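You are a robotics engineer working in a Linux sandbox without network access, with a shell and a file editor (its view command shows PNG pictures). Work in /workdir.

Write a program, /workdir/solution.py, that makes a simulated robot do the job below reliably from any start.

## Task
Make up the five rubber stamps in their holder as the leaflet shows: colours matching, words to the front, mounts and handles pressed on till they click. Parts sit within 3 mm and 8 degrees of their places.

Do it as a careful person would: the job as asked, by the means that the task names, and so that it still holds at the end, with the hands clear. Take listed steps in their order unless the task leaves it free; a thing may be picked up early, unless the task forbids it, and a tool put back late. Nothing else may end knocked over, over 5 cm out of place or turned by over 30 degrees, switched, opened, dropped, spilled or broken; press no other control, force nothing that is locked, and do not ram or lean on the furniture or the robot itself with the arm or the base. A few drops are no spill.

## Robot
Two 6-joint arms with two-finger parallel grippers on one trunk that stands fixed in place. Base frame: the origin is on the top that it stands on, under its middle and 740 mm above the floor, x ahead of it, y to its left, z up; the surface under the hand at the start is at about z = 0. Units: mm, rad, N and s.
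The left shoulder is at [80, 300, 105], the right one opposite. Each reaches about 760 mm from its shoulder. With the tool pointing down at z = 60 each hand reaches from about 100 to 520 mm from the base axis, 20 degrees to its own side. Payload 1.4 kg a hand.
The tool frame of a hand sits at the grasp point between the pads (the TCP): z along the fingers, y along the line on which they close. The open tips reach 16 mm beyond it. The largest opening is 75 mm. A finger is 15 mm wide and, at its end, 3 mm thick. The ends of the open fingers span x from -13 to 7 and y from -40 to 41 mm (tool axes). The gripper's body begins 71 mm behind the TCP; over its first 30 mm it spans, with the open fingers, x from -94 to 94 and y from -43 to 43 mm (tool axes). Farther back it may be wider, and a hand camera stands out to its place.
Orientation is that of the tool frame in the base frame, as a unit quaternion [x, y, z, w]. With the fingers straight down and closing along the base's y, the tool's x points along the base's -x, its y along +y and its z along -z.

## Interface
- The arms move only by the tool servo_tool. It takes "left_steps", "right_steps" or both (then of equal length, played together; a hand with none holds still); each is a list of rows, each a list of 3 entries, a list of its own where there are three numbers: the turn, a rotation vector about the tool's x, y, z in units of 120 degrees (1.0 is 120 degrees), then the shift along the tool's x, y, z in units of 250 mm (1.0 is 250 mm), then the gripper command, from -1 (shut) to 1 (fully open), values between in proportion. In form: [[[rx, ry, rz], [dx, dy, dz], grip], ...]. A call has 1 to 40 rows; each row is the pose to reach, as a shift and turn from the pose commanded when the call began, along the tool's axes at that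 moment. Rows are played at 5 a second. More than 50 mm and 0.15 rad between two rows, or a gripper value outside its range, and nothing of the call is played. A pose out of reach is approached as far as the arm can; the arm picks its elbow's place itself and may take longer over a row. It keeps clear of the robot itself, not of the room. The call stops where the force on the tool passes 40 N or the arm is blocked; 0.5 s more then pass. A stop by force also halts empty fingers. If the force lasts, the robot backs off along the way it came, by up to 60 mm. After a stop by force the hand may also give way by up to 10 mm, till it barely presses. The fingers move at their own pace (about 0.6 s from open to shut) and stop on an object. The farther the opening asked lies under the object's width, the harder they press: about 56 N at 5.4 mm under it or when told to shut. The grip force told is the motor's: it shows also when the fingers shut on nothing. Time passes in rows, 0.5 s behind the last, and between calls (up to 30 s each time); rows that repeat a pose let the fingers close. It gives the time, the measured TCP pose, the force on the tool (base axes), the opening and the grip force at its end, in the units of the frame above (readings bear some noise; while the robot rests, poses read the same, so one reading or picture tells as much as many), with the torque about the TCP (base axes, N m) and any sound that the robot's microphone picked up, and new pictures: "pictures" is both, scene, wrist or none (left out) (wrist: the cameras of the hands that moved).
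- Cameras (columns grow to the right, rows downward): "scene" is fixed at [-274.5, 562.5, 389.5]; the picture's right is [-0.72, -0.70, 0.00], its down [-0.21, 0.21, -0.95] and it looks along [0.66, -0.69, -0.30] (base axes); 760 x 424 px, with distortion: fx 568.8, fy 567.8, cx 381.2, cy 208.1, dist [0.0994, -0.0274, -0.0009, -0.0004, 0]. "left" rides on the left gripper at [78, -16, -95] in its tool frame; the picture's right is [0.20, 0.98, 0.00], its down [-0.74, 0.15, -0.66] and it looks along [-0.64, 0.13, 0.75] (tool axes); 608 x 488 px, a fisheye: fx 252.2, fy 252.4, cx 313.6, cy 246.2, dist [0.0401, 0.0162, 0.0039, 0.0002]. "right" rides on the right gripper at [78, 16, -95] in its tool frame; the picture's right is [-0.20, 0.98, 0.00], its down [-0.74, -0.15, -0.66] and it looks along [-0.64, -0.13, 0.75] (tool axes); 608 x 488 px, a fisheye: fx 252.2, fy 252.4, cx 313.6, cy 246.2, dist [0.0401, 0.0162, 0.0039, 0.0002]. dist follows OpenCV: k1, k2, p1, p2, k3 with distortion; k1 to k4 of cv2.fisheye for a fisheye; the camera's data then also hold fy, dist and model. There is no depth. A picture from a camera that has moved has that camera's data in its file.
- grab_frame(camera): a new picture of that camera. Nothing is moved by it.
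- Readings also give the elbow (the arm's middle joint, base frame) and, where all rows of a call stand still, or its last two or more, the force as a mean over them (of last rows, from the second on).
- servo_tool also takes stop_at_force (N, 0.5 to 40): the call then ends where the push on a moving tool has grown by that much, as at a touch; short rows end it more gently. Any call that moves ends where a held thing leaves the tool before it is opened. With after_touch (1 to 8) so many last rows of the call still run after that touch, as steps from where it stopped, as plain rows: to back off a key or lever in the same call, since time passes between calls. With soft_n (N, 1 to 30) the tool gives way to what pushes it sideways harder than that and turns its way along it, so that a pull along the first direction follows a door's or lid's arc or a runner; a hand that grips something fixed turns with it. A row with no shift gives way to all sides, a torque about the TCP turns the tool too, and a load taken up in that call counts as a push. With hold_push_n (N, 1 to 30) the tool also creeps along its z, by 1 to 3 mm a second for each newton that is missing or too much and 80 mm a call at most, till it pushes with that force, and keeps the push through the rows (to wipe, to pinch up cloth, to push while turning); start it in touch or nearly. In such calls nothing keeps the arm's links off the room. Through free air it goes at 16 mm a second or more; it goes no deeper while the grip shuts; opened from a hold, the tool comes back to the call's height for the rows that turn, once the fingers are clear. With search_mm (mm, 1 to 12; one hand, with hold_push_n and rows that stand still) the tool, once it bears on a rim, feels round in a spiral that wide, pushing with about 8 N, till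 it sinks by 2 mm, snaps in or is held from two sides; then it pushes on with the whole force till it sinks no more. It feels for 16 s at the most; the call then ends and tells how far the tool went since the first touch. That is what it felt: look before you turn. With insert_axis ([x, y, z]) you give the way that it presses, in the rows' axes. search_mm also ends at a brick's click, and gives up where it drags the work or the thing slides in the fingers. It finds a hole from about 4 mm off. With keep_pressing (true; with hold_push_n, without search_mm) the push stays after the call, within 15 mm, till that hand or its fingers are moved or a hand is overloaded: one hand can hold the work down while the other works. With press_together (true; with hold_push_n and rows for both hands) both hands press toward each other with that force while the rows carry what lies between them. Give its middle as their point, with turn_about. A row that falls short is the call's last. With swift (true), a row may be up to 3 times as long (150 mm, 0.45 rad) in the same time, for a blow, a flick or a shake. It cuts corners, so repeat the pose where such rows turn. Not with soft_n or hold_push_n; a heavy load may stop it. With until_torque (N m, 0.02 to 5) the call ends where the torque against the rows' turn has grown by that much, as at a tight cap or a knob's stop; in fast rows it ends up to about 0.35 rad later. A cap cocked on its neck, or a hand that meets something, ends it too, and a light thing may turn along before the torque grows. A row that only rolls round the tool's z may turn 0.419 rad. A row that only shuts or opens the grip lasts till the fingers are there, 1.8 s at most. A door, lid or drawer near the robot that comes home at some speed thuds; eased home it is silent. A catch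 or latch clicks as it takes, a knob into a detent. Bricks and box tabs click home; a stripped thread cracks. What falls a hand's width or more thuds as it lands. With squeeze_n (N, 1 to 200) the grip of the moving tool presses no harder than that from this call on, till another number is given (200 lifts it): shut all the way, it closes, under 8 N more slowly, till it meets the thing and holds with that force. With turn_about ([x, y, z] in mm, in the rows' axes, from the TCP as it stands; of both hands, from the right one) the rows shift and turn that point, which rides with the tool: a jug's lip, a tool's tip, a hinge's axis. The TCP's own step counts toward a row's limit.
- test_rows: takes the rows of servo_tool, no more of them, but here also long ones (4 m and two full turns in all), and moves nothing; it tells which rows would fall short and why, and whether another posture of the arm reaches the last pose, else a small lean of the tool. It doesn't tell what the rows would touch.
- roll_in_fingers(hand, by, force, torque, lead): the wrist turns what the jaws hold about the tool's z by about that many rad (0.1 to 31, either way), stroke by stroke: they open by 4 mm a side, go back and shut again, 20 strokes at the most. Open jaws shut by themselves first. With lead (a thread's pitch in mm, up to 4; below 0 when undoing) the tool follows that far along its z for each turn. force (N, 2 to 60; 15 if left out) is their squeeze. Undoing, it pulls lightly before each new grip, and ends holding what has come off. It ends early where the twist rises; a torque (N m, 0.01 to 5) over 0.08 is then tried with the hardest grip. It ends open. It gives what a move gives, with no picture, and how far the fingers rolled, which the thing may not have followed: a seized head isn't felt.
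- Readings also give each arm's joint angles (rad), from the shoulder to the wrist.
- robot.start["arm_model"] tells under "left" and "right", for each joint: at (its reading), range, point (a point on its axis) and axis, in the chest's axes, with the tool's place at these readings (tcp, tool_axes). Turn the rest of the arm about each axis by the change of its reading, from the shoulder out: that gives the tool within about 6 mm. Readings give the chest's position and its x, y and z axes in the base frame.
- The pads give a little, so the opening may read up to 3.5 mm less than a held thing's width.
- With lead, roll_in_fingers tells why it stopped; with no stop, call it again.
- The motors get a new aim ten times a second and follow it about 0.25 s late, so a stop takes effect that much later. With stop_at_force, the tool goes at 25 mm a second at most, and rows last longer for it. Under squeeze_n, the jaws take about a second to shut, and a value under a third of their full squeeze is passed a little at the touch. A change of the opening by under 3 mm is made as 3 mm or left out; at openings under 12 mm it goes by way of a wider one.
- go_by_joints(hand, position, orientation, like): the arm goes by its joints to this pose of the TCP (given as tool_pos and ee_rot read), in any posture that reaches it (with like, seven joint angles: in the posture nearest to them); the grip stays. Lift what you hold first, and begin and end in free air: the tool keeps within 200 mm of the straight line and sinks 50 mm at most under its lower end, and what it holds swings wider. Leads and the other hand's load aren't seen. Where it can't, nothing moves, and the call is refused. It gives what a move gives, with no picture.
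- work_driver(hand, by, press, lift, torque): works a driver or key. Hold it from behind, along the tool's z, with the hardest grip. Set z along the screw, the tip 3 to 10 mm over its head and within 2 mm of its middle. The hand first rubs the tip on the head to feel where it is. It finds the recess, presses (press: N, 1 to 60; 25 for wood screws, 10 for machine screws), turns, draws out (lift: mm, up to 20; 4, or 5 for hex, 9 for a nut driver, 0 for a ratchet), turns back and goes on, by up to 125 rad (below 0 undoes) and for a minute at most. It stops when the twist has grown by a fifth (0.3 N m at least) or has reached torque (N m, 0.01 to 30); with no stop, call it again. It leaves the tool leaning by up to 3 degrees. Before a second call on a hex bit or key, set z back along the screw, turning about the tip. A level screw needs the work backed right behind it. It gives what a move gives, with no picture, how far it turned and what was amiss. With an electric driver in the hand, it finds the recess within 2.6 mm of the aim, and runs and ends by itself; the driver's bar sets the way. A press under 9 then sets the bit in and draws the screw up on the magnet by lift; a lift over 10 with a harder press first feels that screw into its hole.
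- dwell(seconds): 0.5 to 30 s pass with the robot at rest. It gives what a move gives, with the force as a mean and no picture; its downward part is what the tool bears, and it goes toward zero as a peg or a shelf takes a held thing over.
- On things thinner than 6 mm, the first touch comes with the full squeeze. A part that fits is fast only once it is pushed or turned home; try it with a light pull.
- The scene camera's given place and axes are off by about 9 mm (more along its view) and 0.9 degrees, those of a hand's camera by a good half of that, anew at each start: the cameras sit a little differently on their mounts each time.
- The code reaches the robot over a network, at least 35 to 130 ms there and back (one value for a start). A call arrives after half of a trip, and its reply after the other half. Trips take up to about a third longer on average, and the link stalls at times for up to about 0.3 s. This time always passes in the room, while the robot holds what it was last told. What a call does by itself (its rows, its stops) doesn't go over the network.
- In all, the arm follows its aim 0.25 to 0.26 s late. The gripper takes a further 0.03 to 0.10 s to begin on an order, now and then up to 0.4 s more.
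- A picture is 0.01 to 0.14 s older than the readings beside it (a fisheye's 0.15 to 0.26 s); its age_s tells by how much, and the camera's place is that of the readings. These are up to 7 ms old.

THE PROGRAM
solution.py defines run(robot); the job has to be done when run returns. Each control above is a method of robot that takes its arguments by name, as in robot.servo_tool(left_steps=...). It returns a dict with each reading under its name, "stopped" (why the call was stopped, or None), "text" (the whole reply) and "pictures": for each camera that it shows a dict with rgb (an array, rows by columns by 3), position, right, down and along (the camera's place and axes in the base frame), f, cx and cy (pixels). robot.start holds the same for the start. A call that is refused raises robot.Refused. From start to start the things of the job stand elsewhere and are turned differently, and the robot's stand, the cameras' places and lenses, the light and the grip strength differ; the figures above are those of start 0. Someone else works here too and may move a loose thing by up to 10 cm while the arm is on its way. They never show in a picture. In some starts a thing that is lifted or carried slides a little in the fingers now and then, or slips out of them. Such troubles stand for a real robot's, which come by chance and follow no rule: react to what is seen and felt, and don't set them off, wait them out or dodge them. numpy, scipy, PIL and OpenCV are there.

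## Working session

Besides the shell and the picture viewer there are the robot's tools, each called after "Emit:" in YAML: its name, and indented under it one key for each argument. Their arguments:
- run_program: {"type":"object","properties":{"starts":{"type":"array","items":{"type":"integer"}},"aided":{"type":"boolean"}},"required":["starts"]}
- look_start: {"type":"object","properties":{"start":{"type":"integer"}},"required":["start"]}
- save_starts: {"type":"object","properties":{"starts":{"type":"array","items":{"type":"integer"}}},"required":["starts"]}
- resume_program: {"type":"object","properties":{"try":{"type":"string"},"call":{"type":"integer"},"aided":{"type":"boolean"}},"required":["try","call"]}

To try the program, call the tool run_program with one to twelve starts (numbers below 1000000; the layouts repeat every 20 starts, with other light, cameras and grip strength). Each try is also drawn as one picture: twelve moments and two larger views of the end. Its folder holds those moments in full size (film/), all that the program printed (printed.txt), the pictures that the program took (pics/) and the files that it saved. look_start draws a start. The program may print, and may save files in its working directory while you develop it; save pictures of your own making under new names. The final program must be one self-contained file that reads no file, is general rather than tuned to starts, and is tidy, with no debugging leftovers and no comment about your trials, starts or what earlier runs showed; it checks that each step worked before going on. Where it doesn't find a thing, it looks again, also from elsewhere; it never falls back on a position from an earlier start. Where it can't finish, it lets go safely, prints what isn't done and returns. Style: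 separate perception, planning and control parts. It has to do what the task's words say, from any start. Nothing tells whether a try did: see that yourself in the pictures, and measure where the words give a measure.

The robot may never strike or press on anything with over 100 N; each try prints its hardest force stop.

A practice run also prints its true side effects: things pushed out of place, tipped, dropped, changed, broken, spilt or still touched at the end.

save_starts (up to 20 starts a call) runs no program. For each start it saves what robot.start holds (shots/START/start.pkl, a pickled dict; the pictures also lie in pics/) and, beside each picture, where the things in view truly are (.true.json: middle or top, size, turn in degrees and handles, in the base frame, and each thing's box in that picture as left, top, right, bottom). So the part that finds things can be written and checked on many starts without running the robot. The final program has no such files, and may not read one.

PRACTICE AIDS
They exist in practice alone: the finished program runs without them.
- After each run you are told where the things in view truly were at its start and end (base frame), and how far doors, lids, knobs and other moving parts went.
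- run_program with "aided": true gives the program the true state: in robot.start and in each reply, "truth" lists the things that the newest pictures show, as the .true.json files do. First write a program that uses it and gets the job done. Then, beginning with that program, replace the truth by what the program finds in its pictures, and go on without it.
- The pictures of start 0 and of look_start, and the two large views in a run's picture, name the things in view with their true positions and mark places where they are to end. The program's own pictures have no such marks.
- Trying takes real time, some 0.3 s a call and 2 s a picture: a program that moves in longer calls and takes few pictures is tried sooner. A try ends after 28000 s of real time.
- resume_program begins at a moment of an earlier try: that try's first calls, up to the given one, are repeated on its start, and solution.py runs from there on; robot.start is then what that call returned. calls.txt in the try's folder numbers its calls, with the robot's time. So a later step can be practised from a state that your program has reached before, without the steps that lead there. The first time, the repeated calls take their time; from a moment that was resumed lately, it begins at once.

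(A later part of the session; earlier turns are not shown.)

```bash
cd /workdir; cat src/d_world.py src/e_vision.py
```

```text
# ======================================================================================
# Perception: the filter over arms, cameras and things
# ======================================================================================

ON_TABLE = spread((30, 30, 0.1), (0.1, 0.1, 15))
MODEL_ERROR = spread(0.15, 0.1)


class Frame(namedtuple('Frame', 'pose jacobian')):
    """A pose, and how it moves along its own axes with each number of the filter's state."""

    def then(self, step):
        return Frame(self.pose @ step, adjoint(inv(step)) @ self.jacobian)

    def seen_from(self, other):
        pose = inv(other.pose) @ self.pose
        return Frame(pose, self.jacobian - adjoint(inv(pose)) @ other.jacobian)


class Thing:
    """A thing in the room. Its parent is None for the table, the side of a hand, or another thing."""

    def __init__(self, kind, colour, shape):
        self.kind, self.colour, self.shape = kind, colour, shape
        self.name = f'{colour} {kind}' if colour else kind
        self.parent, self.anchor = None, None
        self.sure = self.tumbled = False

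    @property
    def known(self):
        return self.anchor is not None and (not isinstance(self.parent, Thing) or self.parent.known)


class World:
    """Extended Kalman filter over the errors of the arms and cameras and the poses of the things."""

    ARM_ERRORS = {
        'base': spread((25, 15, 8), 0.15),
        'joints': np.diag(np.array([0.6, 0.6, 0.7, 3.2, 2.0, 2.2]) * DEG) ** 2,
        'sag': np.diag(np.array([0, 0.04, 0.06, 0.3, 0.3, 0.3]) * DEG) ** 2,
        'play': np.diag(np.array([0.14, 0.08, 0.08, 0.12, 0.12, 0.12]) * DEG) ** 2,
        'tool': spread((0.5, 0.5, 1.5), 0.1),
        'camera': spread((3, 3, 6), 0.4),
    }
    TOOL_OFFSET = shift(z=-3.0)

    def __init__(self, things, start_joints):
        self.things = things
        keys = [(side, name) for side in SIDES for name in self.ARM_ERRORS] + things
        self.block = {key: slice(6 * i, 6 * i + 6) for i, key in enumerate(keys)}
        self.state = np.zeros(6 * len(keys))
        self.covariance = np.zeros((len(self.state),) * 2)
        self.joints = {}
        for side in SIDES:
            for name, covariance in self.ARM_ERRORS.items():
                self.loosen((side, name), covariance)
            # However the hand is truly turned, its fingertips are near to where they are read.
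            self.set_joints(side, start_joints[side])
            self.correct(lambda: self.frame(side), self.pose(side), np.eye(3, 6) / 2.0, np.zeros(3))

    def error(self, key):
        return self.state[self.block[key]]

    def loosen(self, key, covariance):
        self.covariance[self.block[key], self.block[key]] += covariance

    def set_joints(self, side, joints):
        """Take new readings. The farther an arm has moved, the less is known of its play."""
        travel = np.abs(joints - self.joints.get(side, joints)).max()
        kept, block = np.exp(-travel / 0.06), self.block[side, 'play']
        self.state[block] *= kept
        self.covariance[block] *= kept
        self.covariance[:, block] *= kept
        self.loosen((side, 'play'), self.ARM_ERRORS['play'] * (1 - kept ** 2))
        self.loosen((side, 'joints'), self.ARM_ERRORS['play'] * 0.05 * min(travel, 1))
        self.joints[side] = joints

    # ---- frames ----

    def varied(self, frame, key):
        frame = frame.then(from_twist(self.error(key)))
        frame.jacobian[:, self.block[key]] += np.eye(6)
        return frame

    def true_joints(self, side, joints):
        return (joints + self.error((side, 'joints')) + self.error((side, 'play'))
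                + self.error((side, 'sag')) * gravity_torques(side, joints))

    def base_error(self, side):
        return shift(*ARM_BASE[side]) @ from_twist(self.error((side, 'base'))) @ shift(*-ARM_BASE[side])

    def frame(self, of):
        """The frame of the table (None), of a hand (its side) or of a thing."""
        origin = Frame(np.eye(4), np.zeros((6, len(self.state))))
        if of is None:
            return origin
        if of not in SIDES:
            return self.varied(self.frame(of.parent).then(of.anchor), of)
        frame = self.varied(origin.then(shift(*ARM_BASE[of])), (of, 'base'))
        angles, torques = self.true_joints(of, self.joints[of]) - JOINT_ZEROS, gravity_torques(of, self.joints[of])
        for i, (link, axis) in enumerate(zip(LINKS, JOINT_AXES)):
            frame = frame.then(shift(*link) @ turn(axis, angles[i]))
            for name, gain in (('joints', 1), ('play', 1), ('sag', torques[i])):
                frame.jacobian[3:, self.block[of, name].start + i] += axis * gain
        return self.varied(frame.then(FLANGE_TO_TOOL @ self.TOOL_OFFSET), (of, 'tool'))

    def camera_frame(self, side):
        return self.varied(self.frame(side).then(camera_mount(side)), (side, 'camera'))

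    def pose(self, of):
        return self.frame(of).pose

    def local_pose(self, thing):
        """The pose of a thing in its parent's frame."""
        return thing.anchor @ from_twist(self.error(thing))

    def local_pose_in(self, thing, other):
        return inv(self.pose(other)) @ self.pose(thing)

    def middle(self, thing):
        return transform(self.pose(thing), centre_of(thing.shape))

    def with_riders(self, thing):
        """A thing and all that stands on it."""
        return [thing] + [rider for other in self.things if other.known and other.parent is thing for rider in self.with_riders(other)]

    def mount(self, side):
        return camera_mount(side) @ from_twist(self.error((side, 'camera')))

    def uncertainty(self, frame):
        return frame.jacobian @ self.covariance @ frame.jacobian.T

    def true_frames(self, side, joints):
        """Where the links and the tool truly are at these readings."""
        frames = [self.base_error(side) @ frame for frame in link_frames(side, self.true_joints(side, joints))]
        return frames[:-1] + [frames[-1] @ self.TOOL_OFFSET @ from_twist(self.error((side, 'tool')))]

    def joints_for(self, side, pose):
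        """The readings at which the tool truly has this pose."""
        tool = self.TOOL_OFFSET @ from_twist(self.error((side, 'tool')))
        true = inverse(side, inv(self.base_error(side)) @ pose @ inv(tool))
        return true - (self.true_joints(side, true) - true)

    def boxes(self, leave_out=()):
        poses = {thing: self.pose(thing) for thing in self.things if thing.known and thing not in leave_out}
        return [(pose @ box, half) for thing, pose in poses.items() for box, half in thing.shape.boxes]

    # ---- changes ----

    def save(self):
        return self.state.copy(), self.covariance.copy(), dict(self.joints), [dict(vars(thing)) for thing in self.things]

    def restore(self, saved):
        self.state, self.covariance, self.joints = (value.copy() for value in saved[:3])
        for thing, fields in zip(self.things, saved[3]):
            vars(thing).update(fields)

    def put(self, thing, parent, pose, covariance):
        """Start afresh on a thing; pose and covariance are in the parent's axes."""
        block = self.block[thing]
        thing.parent, thing.anchor = parent, pose
        self.state[block] = self.covariance[block] = self.covariance[:, block] = 0
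        self.loosen(thing, in_own_axes(pose, covariance))

    def forget(self, thing):
        """Drop what is known of a thing's place; what stands on it keeps its place on it."""
        thing.parent, thing.anchor, thing.sure = None, None, False

    def hand_over(self, thing, parent):
        """Leave a thing where it is, but let it ride with another parent from now on."""
        relative, block = self.frame(thing).seen_from(self.frame(parent)), self.block[thing]
        thing.parent, thing.anchor = parent, relative.pose
        self.state[block] = 0
        self.covariance[block] = relative.jacobian @ self.covariance
        self.covariance[:, block] = self.covariance @ relative.jacobian.T

    def unsettle(self, thing, covariance):
        """Allow that a thing has moved by so much along its parent's axes."""
        self.loosen(thing, in_own_axes(self.local_pose(thing), covariance))

    def correct(self, predict, pose, rows, values, limit=np.inf):
        """Take in that `rows` times the twist from `pose` to the frame `predict()` equals `values`.

        Nothing changes if that is more surprising than `limit`; returns whether it was taken in.
        """
        before = self.state.copy()
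        noise = np.eye(len(rows)) + rows @ MODEL_ERROR @ rows.T
        for _ in range(3):
            frame = predict()
            jacobian = rows @ frame.jacobian
            innovation = values - rows @ to_twist(inv(pose) @ frame.pose) + jacobian @ (self.state - before)
            weight = inv(jacobian @ self.covariance @ jacobian.T + noise)
            gain = self.covariance @ jacobian.T @ weight
            self.state = before + gain @ innovation
        self.surprise = innovation @ weight @ innovation
        if self.surprise > limit:
            self.state = before
            return False
        self.covariance -= gain @ (jacobian @ self.covariance)
        self.covariance = (self.covariance + self.covariance.T) / 2
        return True


# ======================================================================================
# Perception: fitting a shape to a picture
# ======================================================================================

COLOUR_AXES = np.array([(1, -1, 0), (0, -1, 1), (1 / 3, 1 / 3, 1 / 3)], np.float32).T
COLOUR_LOW, COLOUR_STEP = np.array([-1.1, -1.4, -1.6]), np.array([0.016, 0.02, 0.15])
COLOUR_CELLS = np.array([145, 120, 18])
WORK_CENTRE = np.array([320.0, -150, 0])

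Fit = namedtuple('Fit', 'pose rows values matched seen detail')


class Picture:
    """A fisheye picture from a wrist camera."""

    def __init__(self, data):
        self.focal, self.centre = np.array([data['f'], data['fy']]), np.array([data['cx'], data['cy']])
        self.distortion = np.r_[np.array(data['dist'])[::-1], 1]
        axes = np.array([data['right'], data['down'], data['along']]).T
        self.read_pose = make_pose(Rotation.from_matrix(axes).as_matrix(), data['position'])
        self.rgb = cv2.GaussianBlur(data['rgb'].astype(np.float32), (0, 0), 0.6)
        rows, columns = np.indices(self.rgb.shape[:2])
        self.rays = self.ray(np.dstack([columns, rows]))
        self.lens = (np.hypot(columns - self.centre[0], rows - self.centre[1]) < 293) & (rows > 2) & (rows < 370)
        self.usable = self.lens.astype(np.float32)
        self.fits = {}

    def project(self, points):
        x, y, z = np.moveaxis(points, -1, 0)
        radius = np.sqrt(x * x + y * y) + 1e-9
        angle = np.arctan2(radius, z)
        scale = angle * np.polyval(self.distortion, angle * angle) / radius
        return np.stack([x * scale * self.focal[0] + self.centre[0], y * scale * self.focal[1] + self.centre[1]], -1)

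    def ray(self, pixels):
        plane = (pixels - self.centre) / self.focal
        angles = np.linspace(0, 1.6, 400)
        angle = np.interp(norm(plane, axis=-1), angles * np.polyval(self.distortion, angles ** 2), angles)
        return np.concatenate([unit(plane) * np.sin(angle)[..., None], np.cos(angle)[..., None]], -1)

    def mask_fingers(self, mount, opening):
        """Mark what the fingers cover as not usable."""
        covered = np.zeros(self.lens.shape, np.uint8)
        root = [(7.25, 0, -46), (-53.5, 20, -46)]
        pieces = (np.r_[FINGER_OUTLINE[:5], [(-22, 7.5, -12)]],
                  np.r_[FINGER_OUTLINE[[0, 4, 5]], root, [(7.25, 0, -12)]],
                  np.r_[FINGER_OUTLINE[[0, 5]], root, [(7.25, 27, -60), (7.25, 22, -75), (-70, 0, -75), (7.25, 0, -75)]])
        for sign in (-1, 1):
            for piece in pieces:
                corners = transform(inv(mount), (piece + Y * opening / 2) * (1, sign, 1))
                share = np.linspace(0, 1, 6)[:, None, None, None]
                pixels = self.project(corners[:, None] * share + corners * (1 - share)).reshape(-1, 2)
                cv2.fillConvexPoly(covered, cv2.convexHull(np.round(pixels).astype(np.int32)), 1)
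        covered = cv2.dilate(covered, np.ones((5, 5), np.uint8))
        self.usable = (self.lens & (covered == 0)).astype(np.float32)

    def relate_to_table(self, camera, boxes):
        """Express every pixel's colour against that of the bare table round it, whatever the light."""
        size = self.rgb.shape[1::-1]
        colour = np.log(self.rgb + 6) @ COLOUR_AXES
        coarse = cv2.resize(colour, None, fx=1 / 8, fy=1 / 8, interpolation=cv2.INTER_AREA)
        eye, rays = camera[:3, 3], self.rays[4::8, 4::8] @ camera[:3, :3].T
        spots = eye + rays * (eye[2] / np.maximum(-rays[..., 2:], 1e-3))
        bare = cv2.erode(self.usable, np.ones((9, 9)))[4::8, 4::8] > 0
        bare &= (norm(spots - WORK_CENTRE, axis=-1) < 800) & ~boxes.hide(eye, spots.reshape(-1, 3)).reshape(bare.shape)
        likely = bare * np.exp(-(norm(spots - WORK_CENTRE, axis=-1) / 500) ** 4) / (1 + np.exp((coarse[..., 1] + 0.1) / 0.04))
        table = np.array([np.quantile(channel.ravel(), 0.5, weights=likely.ravel() + 1e-9, method='inverted_cdf')
                          for channel in np.moveaxis(coarse, -1, 0)])
        for tolerance, width in (((0.06, 0.12, 0.8), 5.0), ((0.04, 0.07, 0.35), 2.5)):
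            weight = (bare * np.exp(-0.5 * (((coarse - table) / tolerance) ** 2).sum(-1)))[..., None]
            total = cv2.GaussianBlur(np.dstack([(coarse - table) * weight, weight]), (0, 0), width)
            table = table + total[..., :3] / (total[..., 3:] + 0.02)
        self.colour = (colour - cv2.resize(table, size, interpolation=cv2.INTER_LINEAR)).astype(np.float32)
        self.unclaimed = self.usable.copy()

    def claim(self, shape, pose):
        """Keep the pixels that a known thing accounts for out of the search for others."""
        pixels = self.project(transform(pose, shape.patches.point))
        inside = np.zeros(self.lens.shape, np.uint8)
        for part in np.array_split(pixels[np.argsort(shape.patches.point[:, 0])], 1 + int(np.ptp(shape.patches.point[:, 0]) / 90)):
            cv2.fillConvexPoly(inside, cv2.convexHull(np.round(part).astype(np.int32)), 1)
        rows, columns = np.nonzero(cv2.dilate(inside, np.ones((9, 9), np.uint8)))
        own = evidence(self.colour[rows, columns][:, None], np.unique(shape.patches.material)).max(1) > -0.6
        self.unclaimed[rows[own], columns[own]] = 0

    @lru_cache(maxsize=4)
    def softened(self, width):
        return np.log(cv2.GaussianBlur(self.rgb, (0, 0), width) + 10)


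def sample(image, pixels, interpolation=cv2.INTER_LINEAR):
    """Values of an image at pixels of any array shape; zero outside."""
    count = pixels.size // 2
    sheet = np.zeros((count // 256 + 1, 256, 2), np.float32)
    sheet.reshape(-1, 2)[:count] = pixels.reshape(-1, 2)
    values = cv2.remap(image, sheet, None, interpolation).reshape((-1,) + image.shape[2:])
    return values[:count].reshape(pixels.shape[:-1] + image.shape[2:])


@lru_cache(maxsize=1)
def evidence_table():
    grid = COLOUR_LOW + COLOUR_STEP * np.moveaxis(np.indices(COLOUR_CELLS, np.float32), 0, -1)
    likeness = []
    for start, end, width, (darkest, brightest) in PALETTE.values():
        offset, line = grid[..., :2] - start, np.subtract(end, start)
        share = np.clip(offset @ line / (line @ line), 0, 1)
        misfit = (norm(offset - share[..., None] * line, axis=-1) / width) ** 2
        misfit += ((grid[..., 2] - np.clip(grid[..., 2], darkest, brightest)) / 0.2) ** 2
        likeness.append((1 + misfit / 4) ** -3)
    likeness = np.stack(likeness, -1)
    return (2 * likeness / np.maximum(likeness.max(-1, keepdims=True), 0.1) - 1).astype(np.float32)


def evidence(colours, materials):
    """From 1, where no material suits a colour better than this one, down to -1."""
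    cells = np.clip((colours - COLOUR_LOW) / COLOUR_STEP + 0.5, 0, COLOUR_CELLS - 1).astype(int)
    return evidence_table()[cells[..., 0], cells[..., 1], cells[..., 2], materials]


def colour_score(picture, patches, poses, mask):
    """For each pose in the camera's frame, how well the picture has the patches' colours: -1 to 1."""
    points = transform(poses, patches.point)
    area = np.maximum(-(points * (patches.area @ np.swapaxes(poses[:, :3, :3], 1, 2))).sum(-1), 0)
    pixels = picture.project(points)
    agreement = evidence(sample(picture.colour, pixels), patches.material) * sample(mask, pixels)
    return (area * agreement).sum(1) / (area.sum(1) + 1e-9)


def visible_edges(picture, shape, pose, blockers):
    """The edges in sight, with their pixels, half spans, outward normals and plain widths."""
    edges = shape.outline(inv(pose)[:3, 3])
    points = transform(pose, edges.point)
    pixels = picture.project(points)
    span = picture.project(transform(pose, edges.point + edges.along)) - pixels
    normal = unit(span[:, ::-1] * (1, -1))
    inward = picture.project(transform(pose, edges.point + edges.inward)) - pixels
    plain = (inward * normal).sum(1)
    normal *= -np.sign(plain)[:, None]
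    around = pixels[:, None] + np.stack([span, -span, 2 * normal, -2 * normal], 1)
    keep = (np.abs(plain) > 1.0) & (norm(span, axis=1) > 0.4) & (sample(picture.usable, around) > 0.9).all(1)
    keep &= ~blockers.hide(np.zeros(3), points) & ~blockers.hide(np.zeros(3), transform(pose, edges.point + edges.inward))
    return select(edges, keep), pixels[keep], span[keep], normal[keep], np.abs(plain[keep])


def find_steps(picture, pixels, span, normal, plain, reach):
    """How far out along its normal each edge's colour ends, and with what contrast."""
    along = pixels[:, None] + span[:, None] * np.linspace(-0.8, 0.8, 5)[:, None]
    offsets = np.arange(-reach - 2, reach + 2.1, 0.5)
    profile = sample(picture.rgb, along[:, :, None] + normal[:, None, None] * offsets[:, None], cv2.INTER_CUBIC).mean(1)
    depth = np.minimum(plain[:, None], reach + 1.5) * (1.0, 0.8)
    inner = sample(picture.rgb, along[:, :, None] - normal[:, None, None] * depth[:, None, :, None])
    inner = np.median(inner.reshape(len(pixels), -1, 3), axis=1)
    change = norm(profile - inner[:, None], axis=2) / (norm(profile, axis=2).mean(1, keepdims=True) + 15)
    slope = change[:, 2:] - change[:, :-2]
    first = np.clip(1 - change[:, :-6] / (change[:, 6:] + 1e-6), 0, 1)
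    rank = np.sqrt(np.maximum(slope[:, 2:-2], 0)) * first * np.exp(-0.5 * (offsets[3:-3] / reach) ** 2)
    rank *= (slope[:, 2:-2] >= slope[:, 1:-3]) & (slope[:, 2:-2] >= slope[:, 3:-1])
    index, best = np.arange(len(pixels)), rank.argmax(1) + 2
    left, peak, right = (slope[index, best + k] for k in (-1, 0, 1))
    fraction = np.clip(0.5 * (left - right) / np.minimum(left - 2 * peak + right, -1e-6), -0.5, 0.5)
    return offsets[best + 1] + 0.5 * fraction, np.where(rank.max(1) > 0, peak, 0)


def whiten(system, weight, line, bias):
    """Scale equations to unit noise, where all those of one line also share an error of the size `bias`."""
    member = (line == np.unique(line)[:, None]) * weight
    total = member.sum(1, keepdims=True) + 1e-9
    shared = (1 - 1 / np.sqrt(1 + member @ bias[:, None] ** 2)) * (member @ system) / total
    return (system - shared[np.unique(line, return_inverse=True)[1]]) * np.sqrt(weight)[:, None]


def fit_edges(picture, shape, pose, prior, blockers, reaches=(5, 3, 2, 2)):
    """Refine the pose of a shape in the camera's frame; `prior` is a pose with its covariance."""
    nudges = from_twist(np.eye(6) * 1e-4)
    stiffness = inv(prior[1] + spread(0.01, 0.01))
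    for reach in reaches:
        edges, pixels, span, normal, plain = visible_edges(picture, shape, pose, blockers)
        if len(pixels) < 6:
            return None
        offset, contrast = find_steps(picture, pixels, span, normal, plain, reach)
        jacobian = ((picture.project(transform(pose @ nudges, edges.point)) - pixels) * normal).sum(-1).T / 1e-4
        precision = (contrast > 0.012) / (0.4 ** 2 + (0.02 / (contrast + 1e-6)) ** 2)
        pull, step = to_twist(inv(pose) @ prior[0]), np.zeros(6)
        for scale in (reach / 2, reach / 3, reach / 3, reach / 3):
            weight = precision / (1 + ((offset - jacobian @ step) / scale) ** 2) ** 2
            system = whiten(np.c_[jacobian, offset], weight, edges.line, 0.25 + 0.6 / plain)
            rows, values = system[:, :6], system[:, 6]
            step = np.linalg.solve(rows.T @ rows + stiffness, rows.T @ values + stiffness @ pull)
        pose = pose @ from_twist(step)
    residual = offset - jacobian @ step
    basis, square = np.linalg.qr(rows)
    matched = int(((np.abs(residual) < 1.0) & (contrast > 0.02)).sum())
    return Fit(pose, square, basis.T @ (values - rows @ step), matched, len(pixels),
               (edges, pixels, normal, offset, residual, contrast))


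def search_pose(picture, shape, pose, covariance, blockers, mask, samples=250):
    """The likeliest pose within a spread, by colours and edges, through ever narrower sampling."""
    random = np.random.default_rng(0)
    centre, stiffness = pose, inv(covariance + spread(0.01, 0.01))
    for width in (3.0, 2.0, 2.0, 1.2):
        twists = random.multivariate_normal(np.zeros(6), covariance, samples, method='eigh')
        twists[0] = 0
        poses = pose @ from_twist(twists)
        away = to_twist(inv(centre) @ poses)
        score = -0.002 * ((away @ stiffness) * away).sum(1)
        patches = shape.surface(inv(pose)[:3, 3])
        patches = select(patches, ~blockers.hide(np.zeros(3), transform(pose, patches.point)))
        if len(patches.point):
            score += colour_score(picture, select(patches, slice(None, None, 1 + len(patches.point) // 150)), poses, mask)
        edges, _, _, normal, _ = visible_edges(picture, shape, pose, blockers)
        if len(normal):
            pixels = picture.project(transform(poses, edges.point))
            outer, inner = (sample(picture.softened(width), pixels + normal * width * sign) for sign in (1.2, -1.2))
            contrast = norm(outer - inner, axis=-1)
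            score += (contrast / (contrast + 0.15) * sample(picture.usable, pixels)).mean(1)
        best = twists[np.argsort(-score)[:max(12, samples // 25)]]
        pose = pose @ from_twist(best[:4].mean(0))
        covariance = np.cov(best.T) + 0.08 * covariance
    return pose


def word_side(picture, thing, pose):
    """Above zero if the lettering on a die's or mount's top lies at its front, below if at its back."""
    x, y = np.array(FOOTPRINT[thing.colour]) / 2
    grid = np.dstack(np.meshgrid(np.arange(3 - x, x - 3, 0.5), np.linspace(6.5, y - 3, 5), DIE_HEIGHT if thing.kind == 'die' else MOUNT_HEIGHT))
    busy = []
    for sign in (-1, 1):
        pixels = picture.project(transform(pose, grid * (1, sign, 1)))
        shade, clear = sample(picture.colour, pixels)[..., 2], sample(picture.usable, pixels) > 0.9
        clear = clear[:, 4:] & clear[:, :-4] & (np.abs(grid[:, 2:-2, 0]) > 5)
        busy.append(np.quantile(np.abs(shade[:, 4:] - shade[:, :-4])[clear], 0.6) + 0.01 if clear.mean() > 0.2 else None)
    return 0.0 if None in busy else float(np.log(busy[0] / busy[1]))


def leaflet_score(picture, poses, per_bar):
    """How clearly the bars of the print stand out from the paper above and below them."""
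    share = np.linspace(0, 1, per_bar + 2)[1:-1] if per_bar < 5 else np.linspace(0, 1, per_bar)
    points = np.array([[(x0 + (x1 - x0) * s, y0 + (y1 - y0) * s + side * (half + 9), 0) for side in (0, -1, 1)]
                       for x0, y0, x1, y1, half in LEAFLET_BARS for s in share])
    pixels = picture.project(transform(poses @ LEAFLET_SHEET, points.reshape(-1, 3)))
    shade = sample(picture.softened(2.0).mean(-1), pixels).reshape(len(poses), -1, 3)
    clear = sample(picture.usable, pixels).reshape(len(poses), -1, 3).min(-1)
    ridge = np.minimum(shade[..., 1], shade[..., 2]) - shade[..., 0] - 0.5 * np.abs(shade[..., 1] - shade[..., 2])
    return (np.clip(ridge / 0.25, -0.5, 1) * clear).mean(1)
```

```bash
cd /workdir; cat src/f_perception.py; cat dev/devrun.py dev/ed.py dev/build.py dev/replay.py dev/zoom.py
```

```text
# ======================================================================================
# Perception: finding and following the things
# ======================================================================================

Sighting = namedtuple('Sighting', 'picture pose score')
NO_BOXES = Boxes([])
MATCH_SHARE = 0.6


def make_things():
    things = [Thing('holder', None, holder_shape()), Thing('rack', None, rack_shape()), Thing('leaflet', None, leaflet_shape())]
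    for kind, make_shape in (('die', die_shape), ('mount', mount_shape), ('handle', HandleShape)):
        things += [Thing(kind, colour, make_shape(colour)) for colour in COLOURS]
    return things


class Perception:
    """Brings the world up to date with the pictures."""

    def __init__(self, world):
        self.world = world
        self.holder, self.rack, self.leaflet = world.things[:3]
        self.parts = world.things[3:]
        self.finger_fits = dict.fromkeys(SIDES, 0)

    def take(self, side, data, opening):
        """Make a picture ready; the first ones of a camera also show how it sits on its hand."""
        picture = Picture(data)
        picture.side, picture.joints = side, inverse(side, picture.read_pose @ inv(camera_mount(side)))
        self.world.set_joints(side, picture.joints)
        if self.finger_fits[side] < 10 and opening > 70:
            self.finger_fits[side] += self.fit_fingers(picture, finger_shape(opening))
        picture.mask_fingers(self.world.mount(side), opening)
        picture.relate_to_table(self.camera(picture), Boxes(self.world.boxes()))
        return picture

    def camera(self, picture):
        self.world.set_joints(picture.side, picture.joints)
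        return self.world.camera_frame(picture.side).pose

    def predictor(self, picture, of):
        self.world.set_joints(picture.side, picture.joints)
        return lambda: self.world.frame(of).seen_from(self.world.camera_frame(picture.side))

    def blockers(self, picture, thing):
        to_camera = inv(self.camera(picture))
        return Boxes([(to_camera @ pose, half) for pose, half in self.world.boxes([thing])])

    def fit_fingers(self, picture, shape):
        predict = self.predictor(picture, picture.side)
        frame = predict()
        pose, covariance = frame.pose, self.world.uncertainty(frame)
        if not self.finger_fits[picture.side]:
            pose = search_pose(picture, shape, pose, 1.5 * covariance, NO_BOXES, picture.usable, 2000)
        fit = fit_edges(picture, shape, pose, (frame.pose, covariance), NO_BOXES)
        return bool(fit and fit.matched > 0.75 * fit.seen and self.world.correct(predict, fit.pose, fit.rows, fit.values, 30))

    # ---- things whose place is known ----

    def follow(self, picture, thing):
        """Refine a known thing. Above zero if it is there, below if it is not, zero if that can't be told."""
        predict = self.predictor(picture, thing)
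        frame, blockers = predict(), self.blockers(picture, thing)
        covariance = self.world.uncertainty(frame)
        if len(visible_edges(picture, thing.shape, frame.pose, blockers)[1]) < max(12, len(thing.shape.edges) // 12):
            return 0.0
        blur = np.sqrt(np.trace(covariance[:3, :3]) + 400 * np.trace(covariance[3:, 3:])) * picture.focal[0] / norm(frame.pose[:3, 3])
        starts = [frame.pose]
        if blur > 2.5:
            starts.append(search_pose(picture, thing.shape, frame.pose, 1.5 * covariance, blockers, picture.usable,
                                      int(np.clip(60 * blur, 200, 1200))))
        fits = [fit_edges(picture, thing.shape, start, (frame.pose, covariance), blockers, (3, 2, 2)) for start in starts]
        fit = max(filter(None, fits), key=lambda fit: fit.matched - MATCH_SHARE * fit.seen, default=None)
        picture.fits[thing] = fit
        if not fit:
            return 0.0
        support = fit.matched - MATCH_SHARE * fit.seen
        if support > 0 and self.world.correct(predict, fit.pose, fit.rows, fit.values, 30):
            return support
        return min(support, -1.0)

    def follow_all(self, picture, first=()):
        """Follow everything near the camera; the big things come first, as they fix the arm best."""
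        eye = self.camera(picture)[:3, 3]
        near = [thing for thing in self.world.things if thing.known and thing not in first
                and norm(self.world.pose(thing)[:3, 3] - eye) < (350 if thing in self.parts else 650)]
        return {thing: self.follow(picture, thing) for thing in [*first, *near]}

    def follow_loosely(self, picture, thing, freedom):
        """Follow a thing that may have moved by so much along its parent's axes."""
        before = self.world.save()
        self.world.unsettle(thing, freedom)
        if self.follow(picture, thing) > 0:
            return True
        self.world.restore(before)
        return False

    def centre_in_hand(self, part, hold):
        """The fingers bring what they shut on to their middle and square to their pads."""
        middle = KNOB_MIDDLE if part.kind == 'handle' else part.shape.boxes[0][0][:3, 3]
        now = self.world.local_pose(part) @ shift(*middle)
        across = inv(hold)[1, :3] if part.kind == 'handle' else np.eye(3)[np.abs(now[1, :3]).argmax()]
        across = now[:3, :3] @ across * np.sign(now[1, :3] @ across)
        square = make_pose(from_twist(np.r_[0, 0, 0, np.cross(across, Y)])[:3, :3] @ now[:3, :3], now[:3, 3] * (1, 0, 1))
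        rows = np.diag([0, 1 / 0.7, 0, 1 / DEG, 0, 1 / DEG]) @ np.kron(np.eye(2), square[:3, :3])
        self.world.correct(lambda: self.world.frame(part).then(shift(*middle)).seen_from(self.world.frame(part.parent)),
                           square, rows, np.zeros(6))

    def is_right_way_round(self, picture, thing):
        return thing.kind != 'die' or word_side(picture, thing, inv(self.camera(picture)) @ self.world.pose(thing)) > -0.2

    def is_seated(self, picture, part, seat):
        """Whether a part is seen in its seat, level and with its word to the front."""
        seen = self.follow_all(picture, [self.holder, part])
        offset = inv(seat) @ self.world.local_pose(part)
        if seen[part] <= 0 or norm(offset[:3, 3]) > 2.5 or offset[2, 2] < np.cos(4 * DEG) or not self.is_right_way_round(picture, part):
            return False
        level = seat @ turn(Z, heading(offset))
        rows = np.diag([1 / 0.6, 1 / 0.6, 1 / 0.3, 2 / DEG, 2 / DEG, 0])
        return self.world.correct(lambda: self.world.frame(part).seen_from(self.world.frame(part.parent)), level, rows, np.zeros(6))

    def confirm(self, thing, picture):
        """Make sure of a loose thing in a close picture, searching round its last place if need be."""
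        seen = self.follow_all(picture, [self.holder] if thing is self.holder else [self.holder, thing])
        if not (thing.sure and seen[thing] > 0 and self.is_right_way_round(picture, thing)):
            if thing.parent is self.rack and seen[thing] <= 0:
                self.find(self.rack, [picture], self.world.middle(self.rack), 140)
                seen[thing] = self.follow(picture, thing)
            thing.sure = ((thing.parent is self.rack and seen[thing] > 0)
                          or self.find(thing, [picture], self.world.middle(thing), 160, thing.tumbled))
        return thing.sure

    def colours_agree(self, picture, thing, pose=None):
        """How well the picture has a thing's colours where it should be, from -1 to 1."""
        pose = inv(self.camera(picture)) @ (self.world.pose(thing) if pose is None else pose)
        patches = thing.shape.surface(inv(pose)[:3, 3])
        mask = ~self.blockers(picture, thing).hide(np.zeros(3), transform(pose, patches.point))
        if not mask.any():
            return 0.0
        return float(colour_score(picture, select(patches, mask), pose[None], picture.unclaimed)[0] * mask.mean())

    def keep_best(self, attempts, pictures, thing):
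        """Of several ways to bring the world in line with a picture, keep the one that all pictures bear out best."""
        before, outcomes = self.world.save(), []
        for attempt in attempts:
            attempt()
            support = sum(self.follow(picture, thing) for picture in pictures)
            support += sum(10 * self.colours_agree(picture, thing) for picture in pictures)
            outcomes.append((support, self.world.save()))
            self.world.restore(before)
        support, after = max(outcomes, key=lambda outcome: outcome[0], default=(0, before))
        thing.outcomes = [round(o[0]) for o in outcomes]
        if support > 3:
            self.world.restore(after)
        return support > 3

    # ---- things that have to be found ----

    def claim_known(self, picture, except_for=()):
        to_camera = inv(self.camera(picture))
        picture.unclaimed = picture.usable.copy()
        for thing in self.world.things:
            if thing.known and thing is not self.leaflet and thing not in except_for:
                picture.claim(thing.shape, to_camera @ self.world.pose(thing))

    def likely_spots(self, picture, thing, around, radius):
        """Spots on the table where the picture has a blot of the thing's colours and size."""
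        camera, small = self.camera(picture), thing in self.parts
        step, window = (4, 5) if small else (12, 3)
        offsets = np.arange(-radius - 40, radius + 40, step)
        spots = np.dstack(np.meshgrid(around[0] + offsets, around[1] + offsets, 12.0))
        pixels = picture.project(transform(inv(camera), spots))
        colours, unclaimed = sample(picture.colour, pixels), sample(picture.unclaimed, pixels)
        own = [m for m in np.unique(thing.shape.patches.material) if (thing.shape.patches.material == m).mean() > 0.1]
        if thing.kind in ('die', 'handle'):
            own = [MATERIALS.index(thing.colour)]
        blot = np.maximum(evidence(colours[..., None, :], own).max(-1), 0) * unclaimed
        strength = cv2.blur(blot, (window, window))
        if small:
            strength -= cv2.blur(blot, (25, 25))
        bare = cv2.blur(np.maximum(evidence(colours, 0), 0) * unclaimed, (21, 21))
        keep = (strength > 0.25) & (bare > 0.1) & (norm(spots[..., :2] - around[:2], axis=-1) < radius)
        keep &= norm(spots - camera[:3, 3], axis=-1) < 700
        if small:
            keep &= strength >= cv2.dilate(strength, np.ones((7, 7))) - 0.25
            keep[1::2] = keep[:, 1::2] = False
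        spots, strength = spots[keep], strength[keep]
        if self.leaflet.known:
            stand = Boxes([(self.world.pose(self.leaflet) @ box, half) for box, half in self.leaflet.shape.boxes])
            strength = strength * ~stand.hide(camera[:3, 3], spots)
        order = np.argsort(-strength)[:120 if small else 400]
        return spots[order[strength[order] > 0]] * (1, 1, 0)

    def sight(self, picture, thing, around, radius, resting):
        """The best matches for a thing that lies in one of the resting poses within a radius of a spot."""
        spots = self.likely_spots(picture, thing, around, radius)
        if not len(spots):
            return []
        headings = turn(Z, np.arange(0, 360, 20 if thing in self.parts else 6) * DEG)
        poses = (make_pose(position=spots)[:, None, None] @ headings[:, None] @ np.array(resting)).reshape(-1, 4, 4)
        patches = select(thing.shape.patches, slice(None, None, 1 + len(thing.shape.patches.point) // 80))
        to_camera = inv(self.camera(picture))
        scores = np.concatenate([colour_score(picture, patches, to_camera @ some, picture.unclaimed)
                                 for some in np.array_split(poses, 1 + len(poses) // 2000)])
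        sightings, centres = [], transform(poses, centre_of(thing.shape)[None])[:, 0]
        floor = max(0.05, scores.max() - 0.3)
        while len(sightings) < 3 + len(resting) and scores.max() > floor:
            best = scores.argmax()
            sightings.append(self.examine(picture, thing, poses[best]))
            twins = poses[best] @ turn(Z, [0, np.pi * (thing.kind in ('die', 'rack'))])
            alike = (poses[:, None, :3, :3] * twins[:, :3, :3]).sum((2, 3)).max(1) > 1 + 2 * np.cos(50 * DEG)
            scores[alike & (norm(centres - centres[best], axis=1) < (25 if thing in self.parts else 50))] = -1
        return sightings

    def examine(self, picture, thing, pose):
        """Fit a thing near a guessed pose, leaving the world as it is."""
        camera, blockers = self.camera(picture), self.blockers(picture, thing)
        guess = Frame(pose, np.zeros((6, len(self.world.state)))).seen_from(self.world.camera_frame(picture.side))
        freedom = spread((6, 6, 0.3), (0.2, 0.2, 10 if thing in self.parts else 3))
        covariance = self.world.uncertainty(guess) + in_own_axes(pose, freedom)
        found = search_pose(picture, thing.shape, guess.pose, covariance, blockers, picture.unclaimed, 200 if thing in self.parts else 700)
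        fit = fit_edges(picture, thing.shape, found, (guess.pose, 4 * covariance), blockers, (3, 3, 2, 2))
        if fit:
            found = fit.pose
        if thing.kind == 'die' and word_side(picture, thing, found) < 0:
            found = found @ turn(Z, np.pi)
        edges = fit.matched / (fit.seen + 8) if fit else 0
        return Sighting(picture, camera @ found, self.colours_agree(picture, thing, camera @ found) + edges)

    def adopt(self, thing, sighting, resting):
        """Enter a sighted thing into the world, lying on the table."""
        picture, seen = sighting.picture, inv(self.camera(sighting.picture)) @ sighting.pose
        self.world.put(thing, None, settled(thing, sighting.pose, resting), ON_TABLE)
        self.world.unsettle(thing, spread((0, 0, 0.4), (0.5, 0.5, 0)) * (thing.kind == 'handle'))
        predict = self.predictor(picture, thing)
        frame = predict()
        fit = fit_edges(picture, thing.shape, seen, (frame.pose, self.world.uncertainty(frame)), self.blockers(picture, thing), (3, 2, 2))
        if not (fit and fit.matched > MATCH_SHARE * fit.seen and self.world.correct(predict, fit.pose, fit.rows, fit.values, 30)):
            self.world.put(thing, None, thing.anchor, ON_TABLE / 25)

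    def find(self, thing, pictures, around=WORK_CENTRE, radius=650, any_way_up=False):
        """Search the pictures for a thing that lies on the table. Returns whether it was found."""
        resting = resting_poses(thing.kind, thing.colour)[:None if any_way_up else 1]
        for picture in pictures:
            self.claim_known(picture, self.world.with_riders(thing))
        sightings = [sighting for picture in pictures for sighting in self.sight(picture, thing, around, radius, resting)
                     if sighting.score > 0.5 and not self.is_taken(thing, sighting.pose)]
        sightings = sorted(sightings, key=lambda sighting: -sighting.score)[:4 if thing in self.parts else 7]
        return self.keep_best([partial(self.adopt, thing, sighting, resting) for sighting in sightings], pictures, thing)

    def is_taken(self, thing, pose):
        """Whether something else is known to be there."""
        return Boxes(self.world.boxes(self.world.with_riders(thing))).distance(transform(pose, centre_of(thing.shape)[None]))[0] < 4

    def find_leaflet(self, pictures):
        """Search the table for the leaflet's print, which faces the robot."""
        bearing, distance, across = np.meshgrid(np.arange(-60, 81, 4) * DEG, np.arange(200, 800, 11.0), np.arange(-600, 501, 30.0))
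        poses = (turn(Z, bearing) @ shift(distance, across) @ turn(Z, -np.pi / 2)).reshape(-1, 4, 4)
        poses = poses[norm(poses[:, :3, 3] - WORK_CENTRE, axis=1) < 480]
        views = [(picture, inv(self.camera(picture))) for picture in pictures]
        scores = np.concatenate([sum(leaflet_score(picture, to_camera @ some, 2) for picture, to_camera in views)
                                 for some in np.array_split(poses, 20)])
        poses, random = poses[np.argsort(-scores)[:30]], np.random.default_rng(0)
        for size in (1.0, 0.5, 0.2):
            poses = (poses[:, None] @ from_twist(random.normal(size=(30, 6)) * (15, 5, 0, 0, 0, 2 * DEG) * size)).reshape(-1, 4, 4)
            scores = sum(leaflet_score(picture, to_camera @ poses, 7) for picture, to_camera in views)
            poses = poses[np.argsort(-scores)[:15]]
        self.leaflet_score = scores.max()
        if scores.max() > 0.6:
            self.world.put(self.leaflet, None, poses[0], spread((5, 4, 0.3), (0.7, 0.1, 1)))

    def find_handles_in_rack(self, pictures):
        """Tell which handle stands in which hole of the rack."""
        holes = shift(RACK_PITCH * np.arange(-2, 3), 0, RACK_SIZE[2] - HANDLE_PEG)
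        slides = shift(np.arange(-16, 17, 4.0))[:, None]
        poses = (self.world.pose(self.rack) @ slides @ holes).reshape(-1, 4, 4)
        free = [thing for thing in self.parts if thing.kind == 'handle' and not thing.known]
        scores = np.array([[colour_score(picture, thing.shape.patches, inv(self.camera(picture)) @ poses, picture.usable)
                            for picture in pictures] for thing in free]).reshape(len(free), len(pictures), len(slides), len(holes))
        scores = np.sort(scores, axis=1)[:, -2:].mean(1)
        slide = scores.max(2, initial=0).sum(0).argmax()
        self.world.put(self.rack, None, self.world.pose(self.rack) @ slides[slide, 0], ON_TABLE / 100)
        for thing, own in zip(free, scores[:, slide]):
            thing.rack_scores = own
            if own.max() > 0.35 and own.max() >= scores[:, slide, own.argmax()].max():
                self.world.put(thing, self.rack, holes[own.argmax()], spread((0.6, 0.6, 0.2), (0.7, 0.7, 0.1)))
                thing.sure = True

    def survey(self, pictures):
        """Find whatever is not yet known in pictures from all over the table."""
        by_side = {side: [picture for picture in pictures if picture.side == side] for side in SIDES}
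        if not self.holder.known and self.find(self.holder, by_side['right']):
            self.keep_best([partial(self.follow, picture, self.holder) for picture in by_side['left']], by_side['left'], self.holder)
            self.holder.sure = True
        if not self.holder.known:
            return
        if not self.leaflet.known:
            self.find_leaflet(by_side['right'])
        for picture in pictures:
            picture.relate_to_table(self.camera(picture), Boxes(self.world.boxes()))
        if not self.rack.known and self.find(self.rack, by_side['right']):
            self.find_handles_in_rack(by_side['right'])
        for picture in pictures:
            self.follow_all(picture)
        for kind in ('mount', 'die', 'handle'):
            for part in self.parts:
                if part.kind == kind and not part.known:
                    self.find(part, pictures, any_way_up=part.tumbled)


def settled(thing, pose, resting):
    """The resting pose on the table that is nearest to a pose."""
    rest = max(resting, key=lambda rest: rest[2, 2] * pose[2, 2] + (thing.kind != 'handle') * rest[2, :2] @ pose[2, :2])
    middle = centre_of(thing.shape)
    if thing.kind == 'handle':
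        angle = np.arctan2(pose[1, 2], pose[0, 2])
    else:
        angle = heading(pose @ inv(rest))
    level = turn(Z, angle) @ rest
    return moved(level, (transform(pose, middle) - transform(level, middle)) * (1, 1, 0))


"""Runs S.Job with logging: log.txt (steps), looks.pkl (pictures + world before each), vNNN.jpg."""
from common import *
import traceback,inspect
from tsurvey import report
CALLS=True
def run(robot):
    start=int(os.getcwd().split('start')[-1].split('_')[0]);f=open('log.txt','w');lk=open('looks.pkl','wb');T0=time.time();n=[0,0];last=[None]
    def log(*a): print(*a,file=f,flush=True)
    S.LOG=log
    class Spy:
        start=robot.start;Refused=robot.Refused
        def __getattr__(s,k):
            def call(**a):
                r=getattr(robot,k)(**a);n[1]+=1;Spy.last=r
                extra=[l for l in r['text'].split('\n') if l and not l.startswith(('left','right','chest','time','head pan','picture','stops so far'))] if k!='grab_frame' else []
                if extra or r.get('stopped'): log('   call',n[1],k,r.get('stopped'),[e[:110] for e in extra if e not in str(r.get('stopped'))])
                return r
            return call
    def flush():
        if last[0] is None: return
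        i,p,tag=last[0];last[0]=None;fs={t:x for t,x in p.fits.items() if x}
        cv2.imwrite('v%03d.jpg'%i,draw(p,fs.values()),[1,80])
        if tag!='survey': log('  look',i,p.side[0],tag,' '.join('%s:%d/%d'%(''.join(w[0] for w in t.name.split()).upper() if not t.colour else t.kind[0]+t.colour[0],x.matched,x.seen) for t,x in fs.items()))
    class J(Job):
        def look(s,arm):
            flush();d=arm.snapshot();w=s.world;sv=w.save();nm=lambda p:p.name if isinstance(p,Thing) else p
            fr=inspect.stack()[1:4];tag=fr[0].function if fr[0].function not in('view','check_hold') else fr[0].function+'<'+fr[1].function
            pickle.dump(dict(i=n[0],call=n[1],tag=tag,side=arm.side,data={k:(cv2.imencode('.png',v)[1] if k=='rgb' else v) for k,v in d.items()},width=arm.width,state=sv[0],cov=sv[1].astype('f4'),joints=sv[2],ff=dict(s.perception.finger_fits),part=getattr(s,'cur',None),
                things=[dict(parent=nm(t.parent),anchor=t.anchor,sure=t.sure,tumbled=t.tumbled) for t in w.things]),lk);lk.flush()
            p=s.perception.take(arm.side,d,arm.width);last[0]=(n[0],p,tag);n[0]+=1;return p
        def survey(s,*a):
            super().survey(*a);flush();log('survey',report(s.perception,start),[(h,(s.world.error((h,'joints'))/DEG).round(1).tolist()) for h in SIDES],s.perception.finger_fits)
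        def advance(s,part):
            flush();s.cur=part.name;log('==',part.name,'call',n[1],'t %.0f real %.0f'%(Spy.last.get('time',0),time.time()-T0));s.ctx=None
            try: return super().advance(part)
            except Setback as e: flush();log('  !! SETBACK',part.name,e);raise
        def grip(s,arm,part,hold,width):
            flush();P=s.world.pose(part)@hold;log('  grip',arm.side,P[:3,3].round(),'lean %.0f'%np.degrees(np.arccos(-P[2,2])),'w',width,'hold',hold[:3,3].round(1),'room %.2f'%joint_room(s.world.joints_for(arm.side,P)))
            super().grip(arm,part,hold,width);flush();s.h=hold;log('  gripped',arm.width,'inhand',s.inh(part))
        def inh(s,part): return (to_twist(s.h@s.world.local_pose(part))/[1,1,1,DEG,DEG,DEG]).round(1)
        def rel(s):
            arm,part,onto,goal=s.ctx;return (to_twist(inv(s.world.pose(onto)@goal)@s.world.pose(part))/[1,1,1,DEG,DEG,DEG]).round(1)
        def check_hold(s,arm,part,onto=None):
            b=s.rel() if s.ctx else ''
            try: super().check_hold(arm,part,onto)
            finally: flush();log('    before',b,'after',s.rel() if s.ctx else '','inhand',s.inh(part),'w',arm.width,'play',(s.world.error((arm.side,'play'))/DEG).round(2),'q',(arm.joints/DEG).round(2))
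        def seat(s,arm,part,onto,goal):
            s.ctx=(arm,part,onto,goal);super().seat(arm,part,onto,goal);log('  seated',s.rel())
        def let_go(s,arm,part,onto,pose,rise):
            log('  let_go',onto and onto.name,s.world.pose(part)[:3,3].round(1),'clicks',arm.clicks);s.ctx=None;super().let_go(arm,part,onto,pose,rise)
        def check_seated(s,arm,part):
            r=super().check_seated(arm,part);flush();log('  check',r,(to_twist(inv(s.planner.seat_of(part)[1])@s.world.local_pose(part))/[1,1,1,DEG,DEG,DEG]).round(1));return r
    job=J(Spy());job.ctx=None
    for arm in job.arms.values():
        def wrap_(arm=arm,play=arm.play):
            def p(poses,**o):
                q0=arm.joints.copy();r=play(poses,**o)
                if CALLS and job.ctx and job.ctx[1].parent==arm.side and job.rel()[2]<16: log('     ',n[1],'n%d'%len(poses),{k:v for k,v in o.items() if k!='insert_axis'} or '',job.rel(),'F',arm.force,'STOP' if r else '')
                return r
            arm.play=p
        wrap_()
    try: job.run()
    except BaseException: log(traceback.format_exc());raise
    finally: flush();log('END real %.0f calls %d looks %d'%(time.time()-T0,n[1],n[0]));print('real %.0f calls %d looks %d'%(time.time()-T0,n[1],n[0]))
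def edit(p,*pairs):
    p=p if p.startswith('/') else '/workdir/src/'+p.replace('.py','')+'.py';s=open(p).read()
    for a,b in pairs:
        assert s.count(a)==1,(p,a,s.count(a))
        s=s.replace(a,b)
    open(p,'w').write(s)
def between(p,a,b,new):
    p=p if p.startswith('/') else '/workdir/src/'+p.replace('.py','')+'.py';s=open(p).read()
    assert s.count(a)==1,(a,s.count(a));i=s.index(a);j=s.index(b,i)
    open(p,'w').write(s[:i]+new+s[j:])
import glob,re,sys
HEAD='''
TAGS=[]
def TAG(t):
    if t not in TAGS: TAGS.append(t)
    return TAGS.index(t)
'''
def source():
    fs=sorted(glob.glob('/workdir/src/[a-z]_*.py'));s=[open(f).read() for f in fs]
    return s[0]+(HEAD if 'TAG(' in ''.join(s) else '')+''.join(s[1:])
open('/workdir/dev/S.py','w').write(source())
from common import *
def looks(run):
    f=open(f'/workdir/runs/{run}/looks.pkl','rb')
    while True:
        try: yield pickle.load(f)
        except EOFError: return
def get(run,ids):
    ids=set(ids);out={}
    for L in looks(run):
        if L['i'] in ids: out[L['i']]=L
        if len(out)==len(ids): break
    return out
def data_of(L):
    d=dict(L['data']);d['rgb']=cv2.imdecode(d['rgb'],1);return d
def restore(L,w=None):
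    if w is None: w=World(make_things(),L['joints'])
    by={t.name:t for t in w.things}
    w.state=L['state'].copy();w.covariance=L['cov'].astype(float);w.joints=dict(L['joints'])
    for t,d in zip(w.things,L['things']):
        t.parent=by.get(d['parent'],d['parent']);t.anchor=d['anchor'];t.sure=d['sure'];t.tumbled=d['tumbled']
    P=Perception(w);P.finger_fits=dict(L['ff']);return w,P,by
def take(L,w=None):
    w,P,by=restore(L,w);return w,P,by,P.take(L['side'],data_of(L),L['width'])
from replay import *
def zoom(pic,w,things,center,size=(150,110),k=5,fits=(),gamma=.7):
    """crop round a world point, with the model edges of things drawn as the world has them"""
    cam=inv(w.camera_frame(pic.side).pose);c=pic.project(transform(cam,center));x0,y0=int(c[0]-size[0]/2),int(c[1]-size[1]/2);x0=max(x0,0);y0=max(y0,0)
    im=pic.rgb[y0:y0+size[1],x0:x0+size[0],::-1];im=np.clip((np.maximum(im,0)/np.percentile(im,98))**gamma*255,0,255).astype(np.uint8)
    im=cv2.resize(im,(size[0]*k,size[1]*k),interpolation=cv2.INTER_CUBIC);P=Perception(w)
    for t in things:
        e,px,*_=visible_edges(pic,t.shape,cam@w.pose(t),P.blockers(pic,t))
        for p in px: cv2.circle(im,tuple(np.int32(((p-(x0,y0)+.5)*k-.5)*16)),24,(255,0,255),-1,16,4)
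    return im[::-1,::-1].copy()
def after(run,i):
    """picture i with the world as it was at the next look (same joints)"""
    Ls=get(run,(i,i+1));w,P,by,pic=take(Ls[i]);return Ls[i],w,P,by,pic
if __name__=='__main__':
    run=sys.argv[1];ims=[]
    for i,L in get(run,map(int,sys.argv[2:])).items():
        w,P,by,pic=take(L);t=by[L['part']];w.unsettle(t,CREEP);w.unsettle(by['holder'],NUDGE);P.follow_all(pic,[by['holder'],t])
        im=zoom(pic,w,[x for x in w.things if x.known],w.middle(t));cv2.putText(im,str(i),(5,15),0,.5,(0,0,0));ims.append(im)
    grid(ims,2)
```

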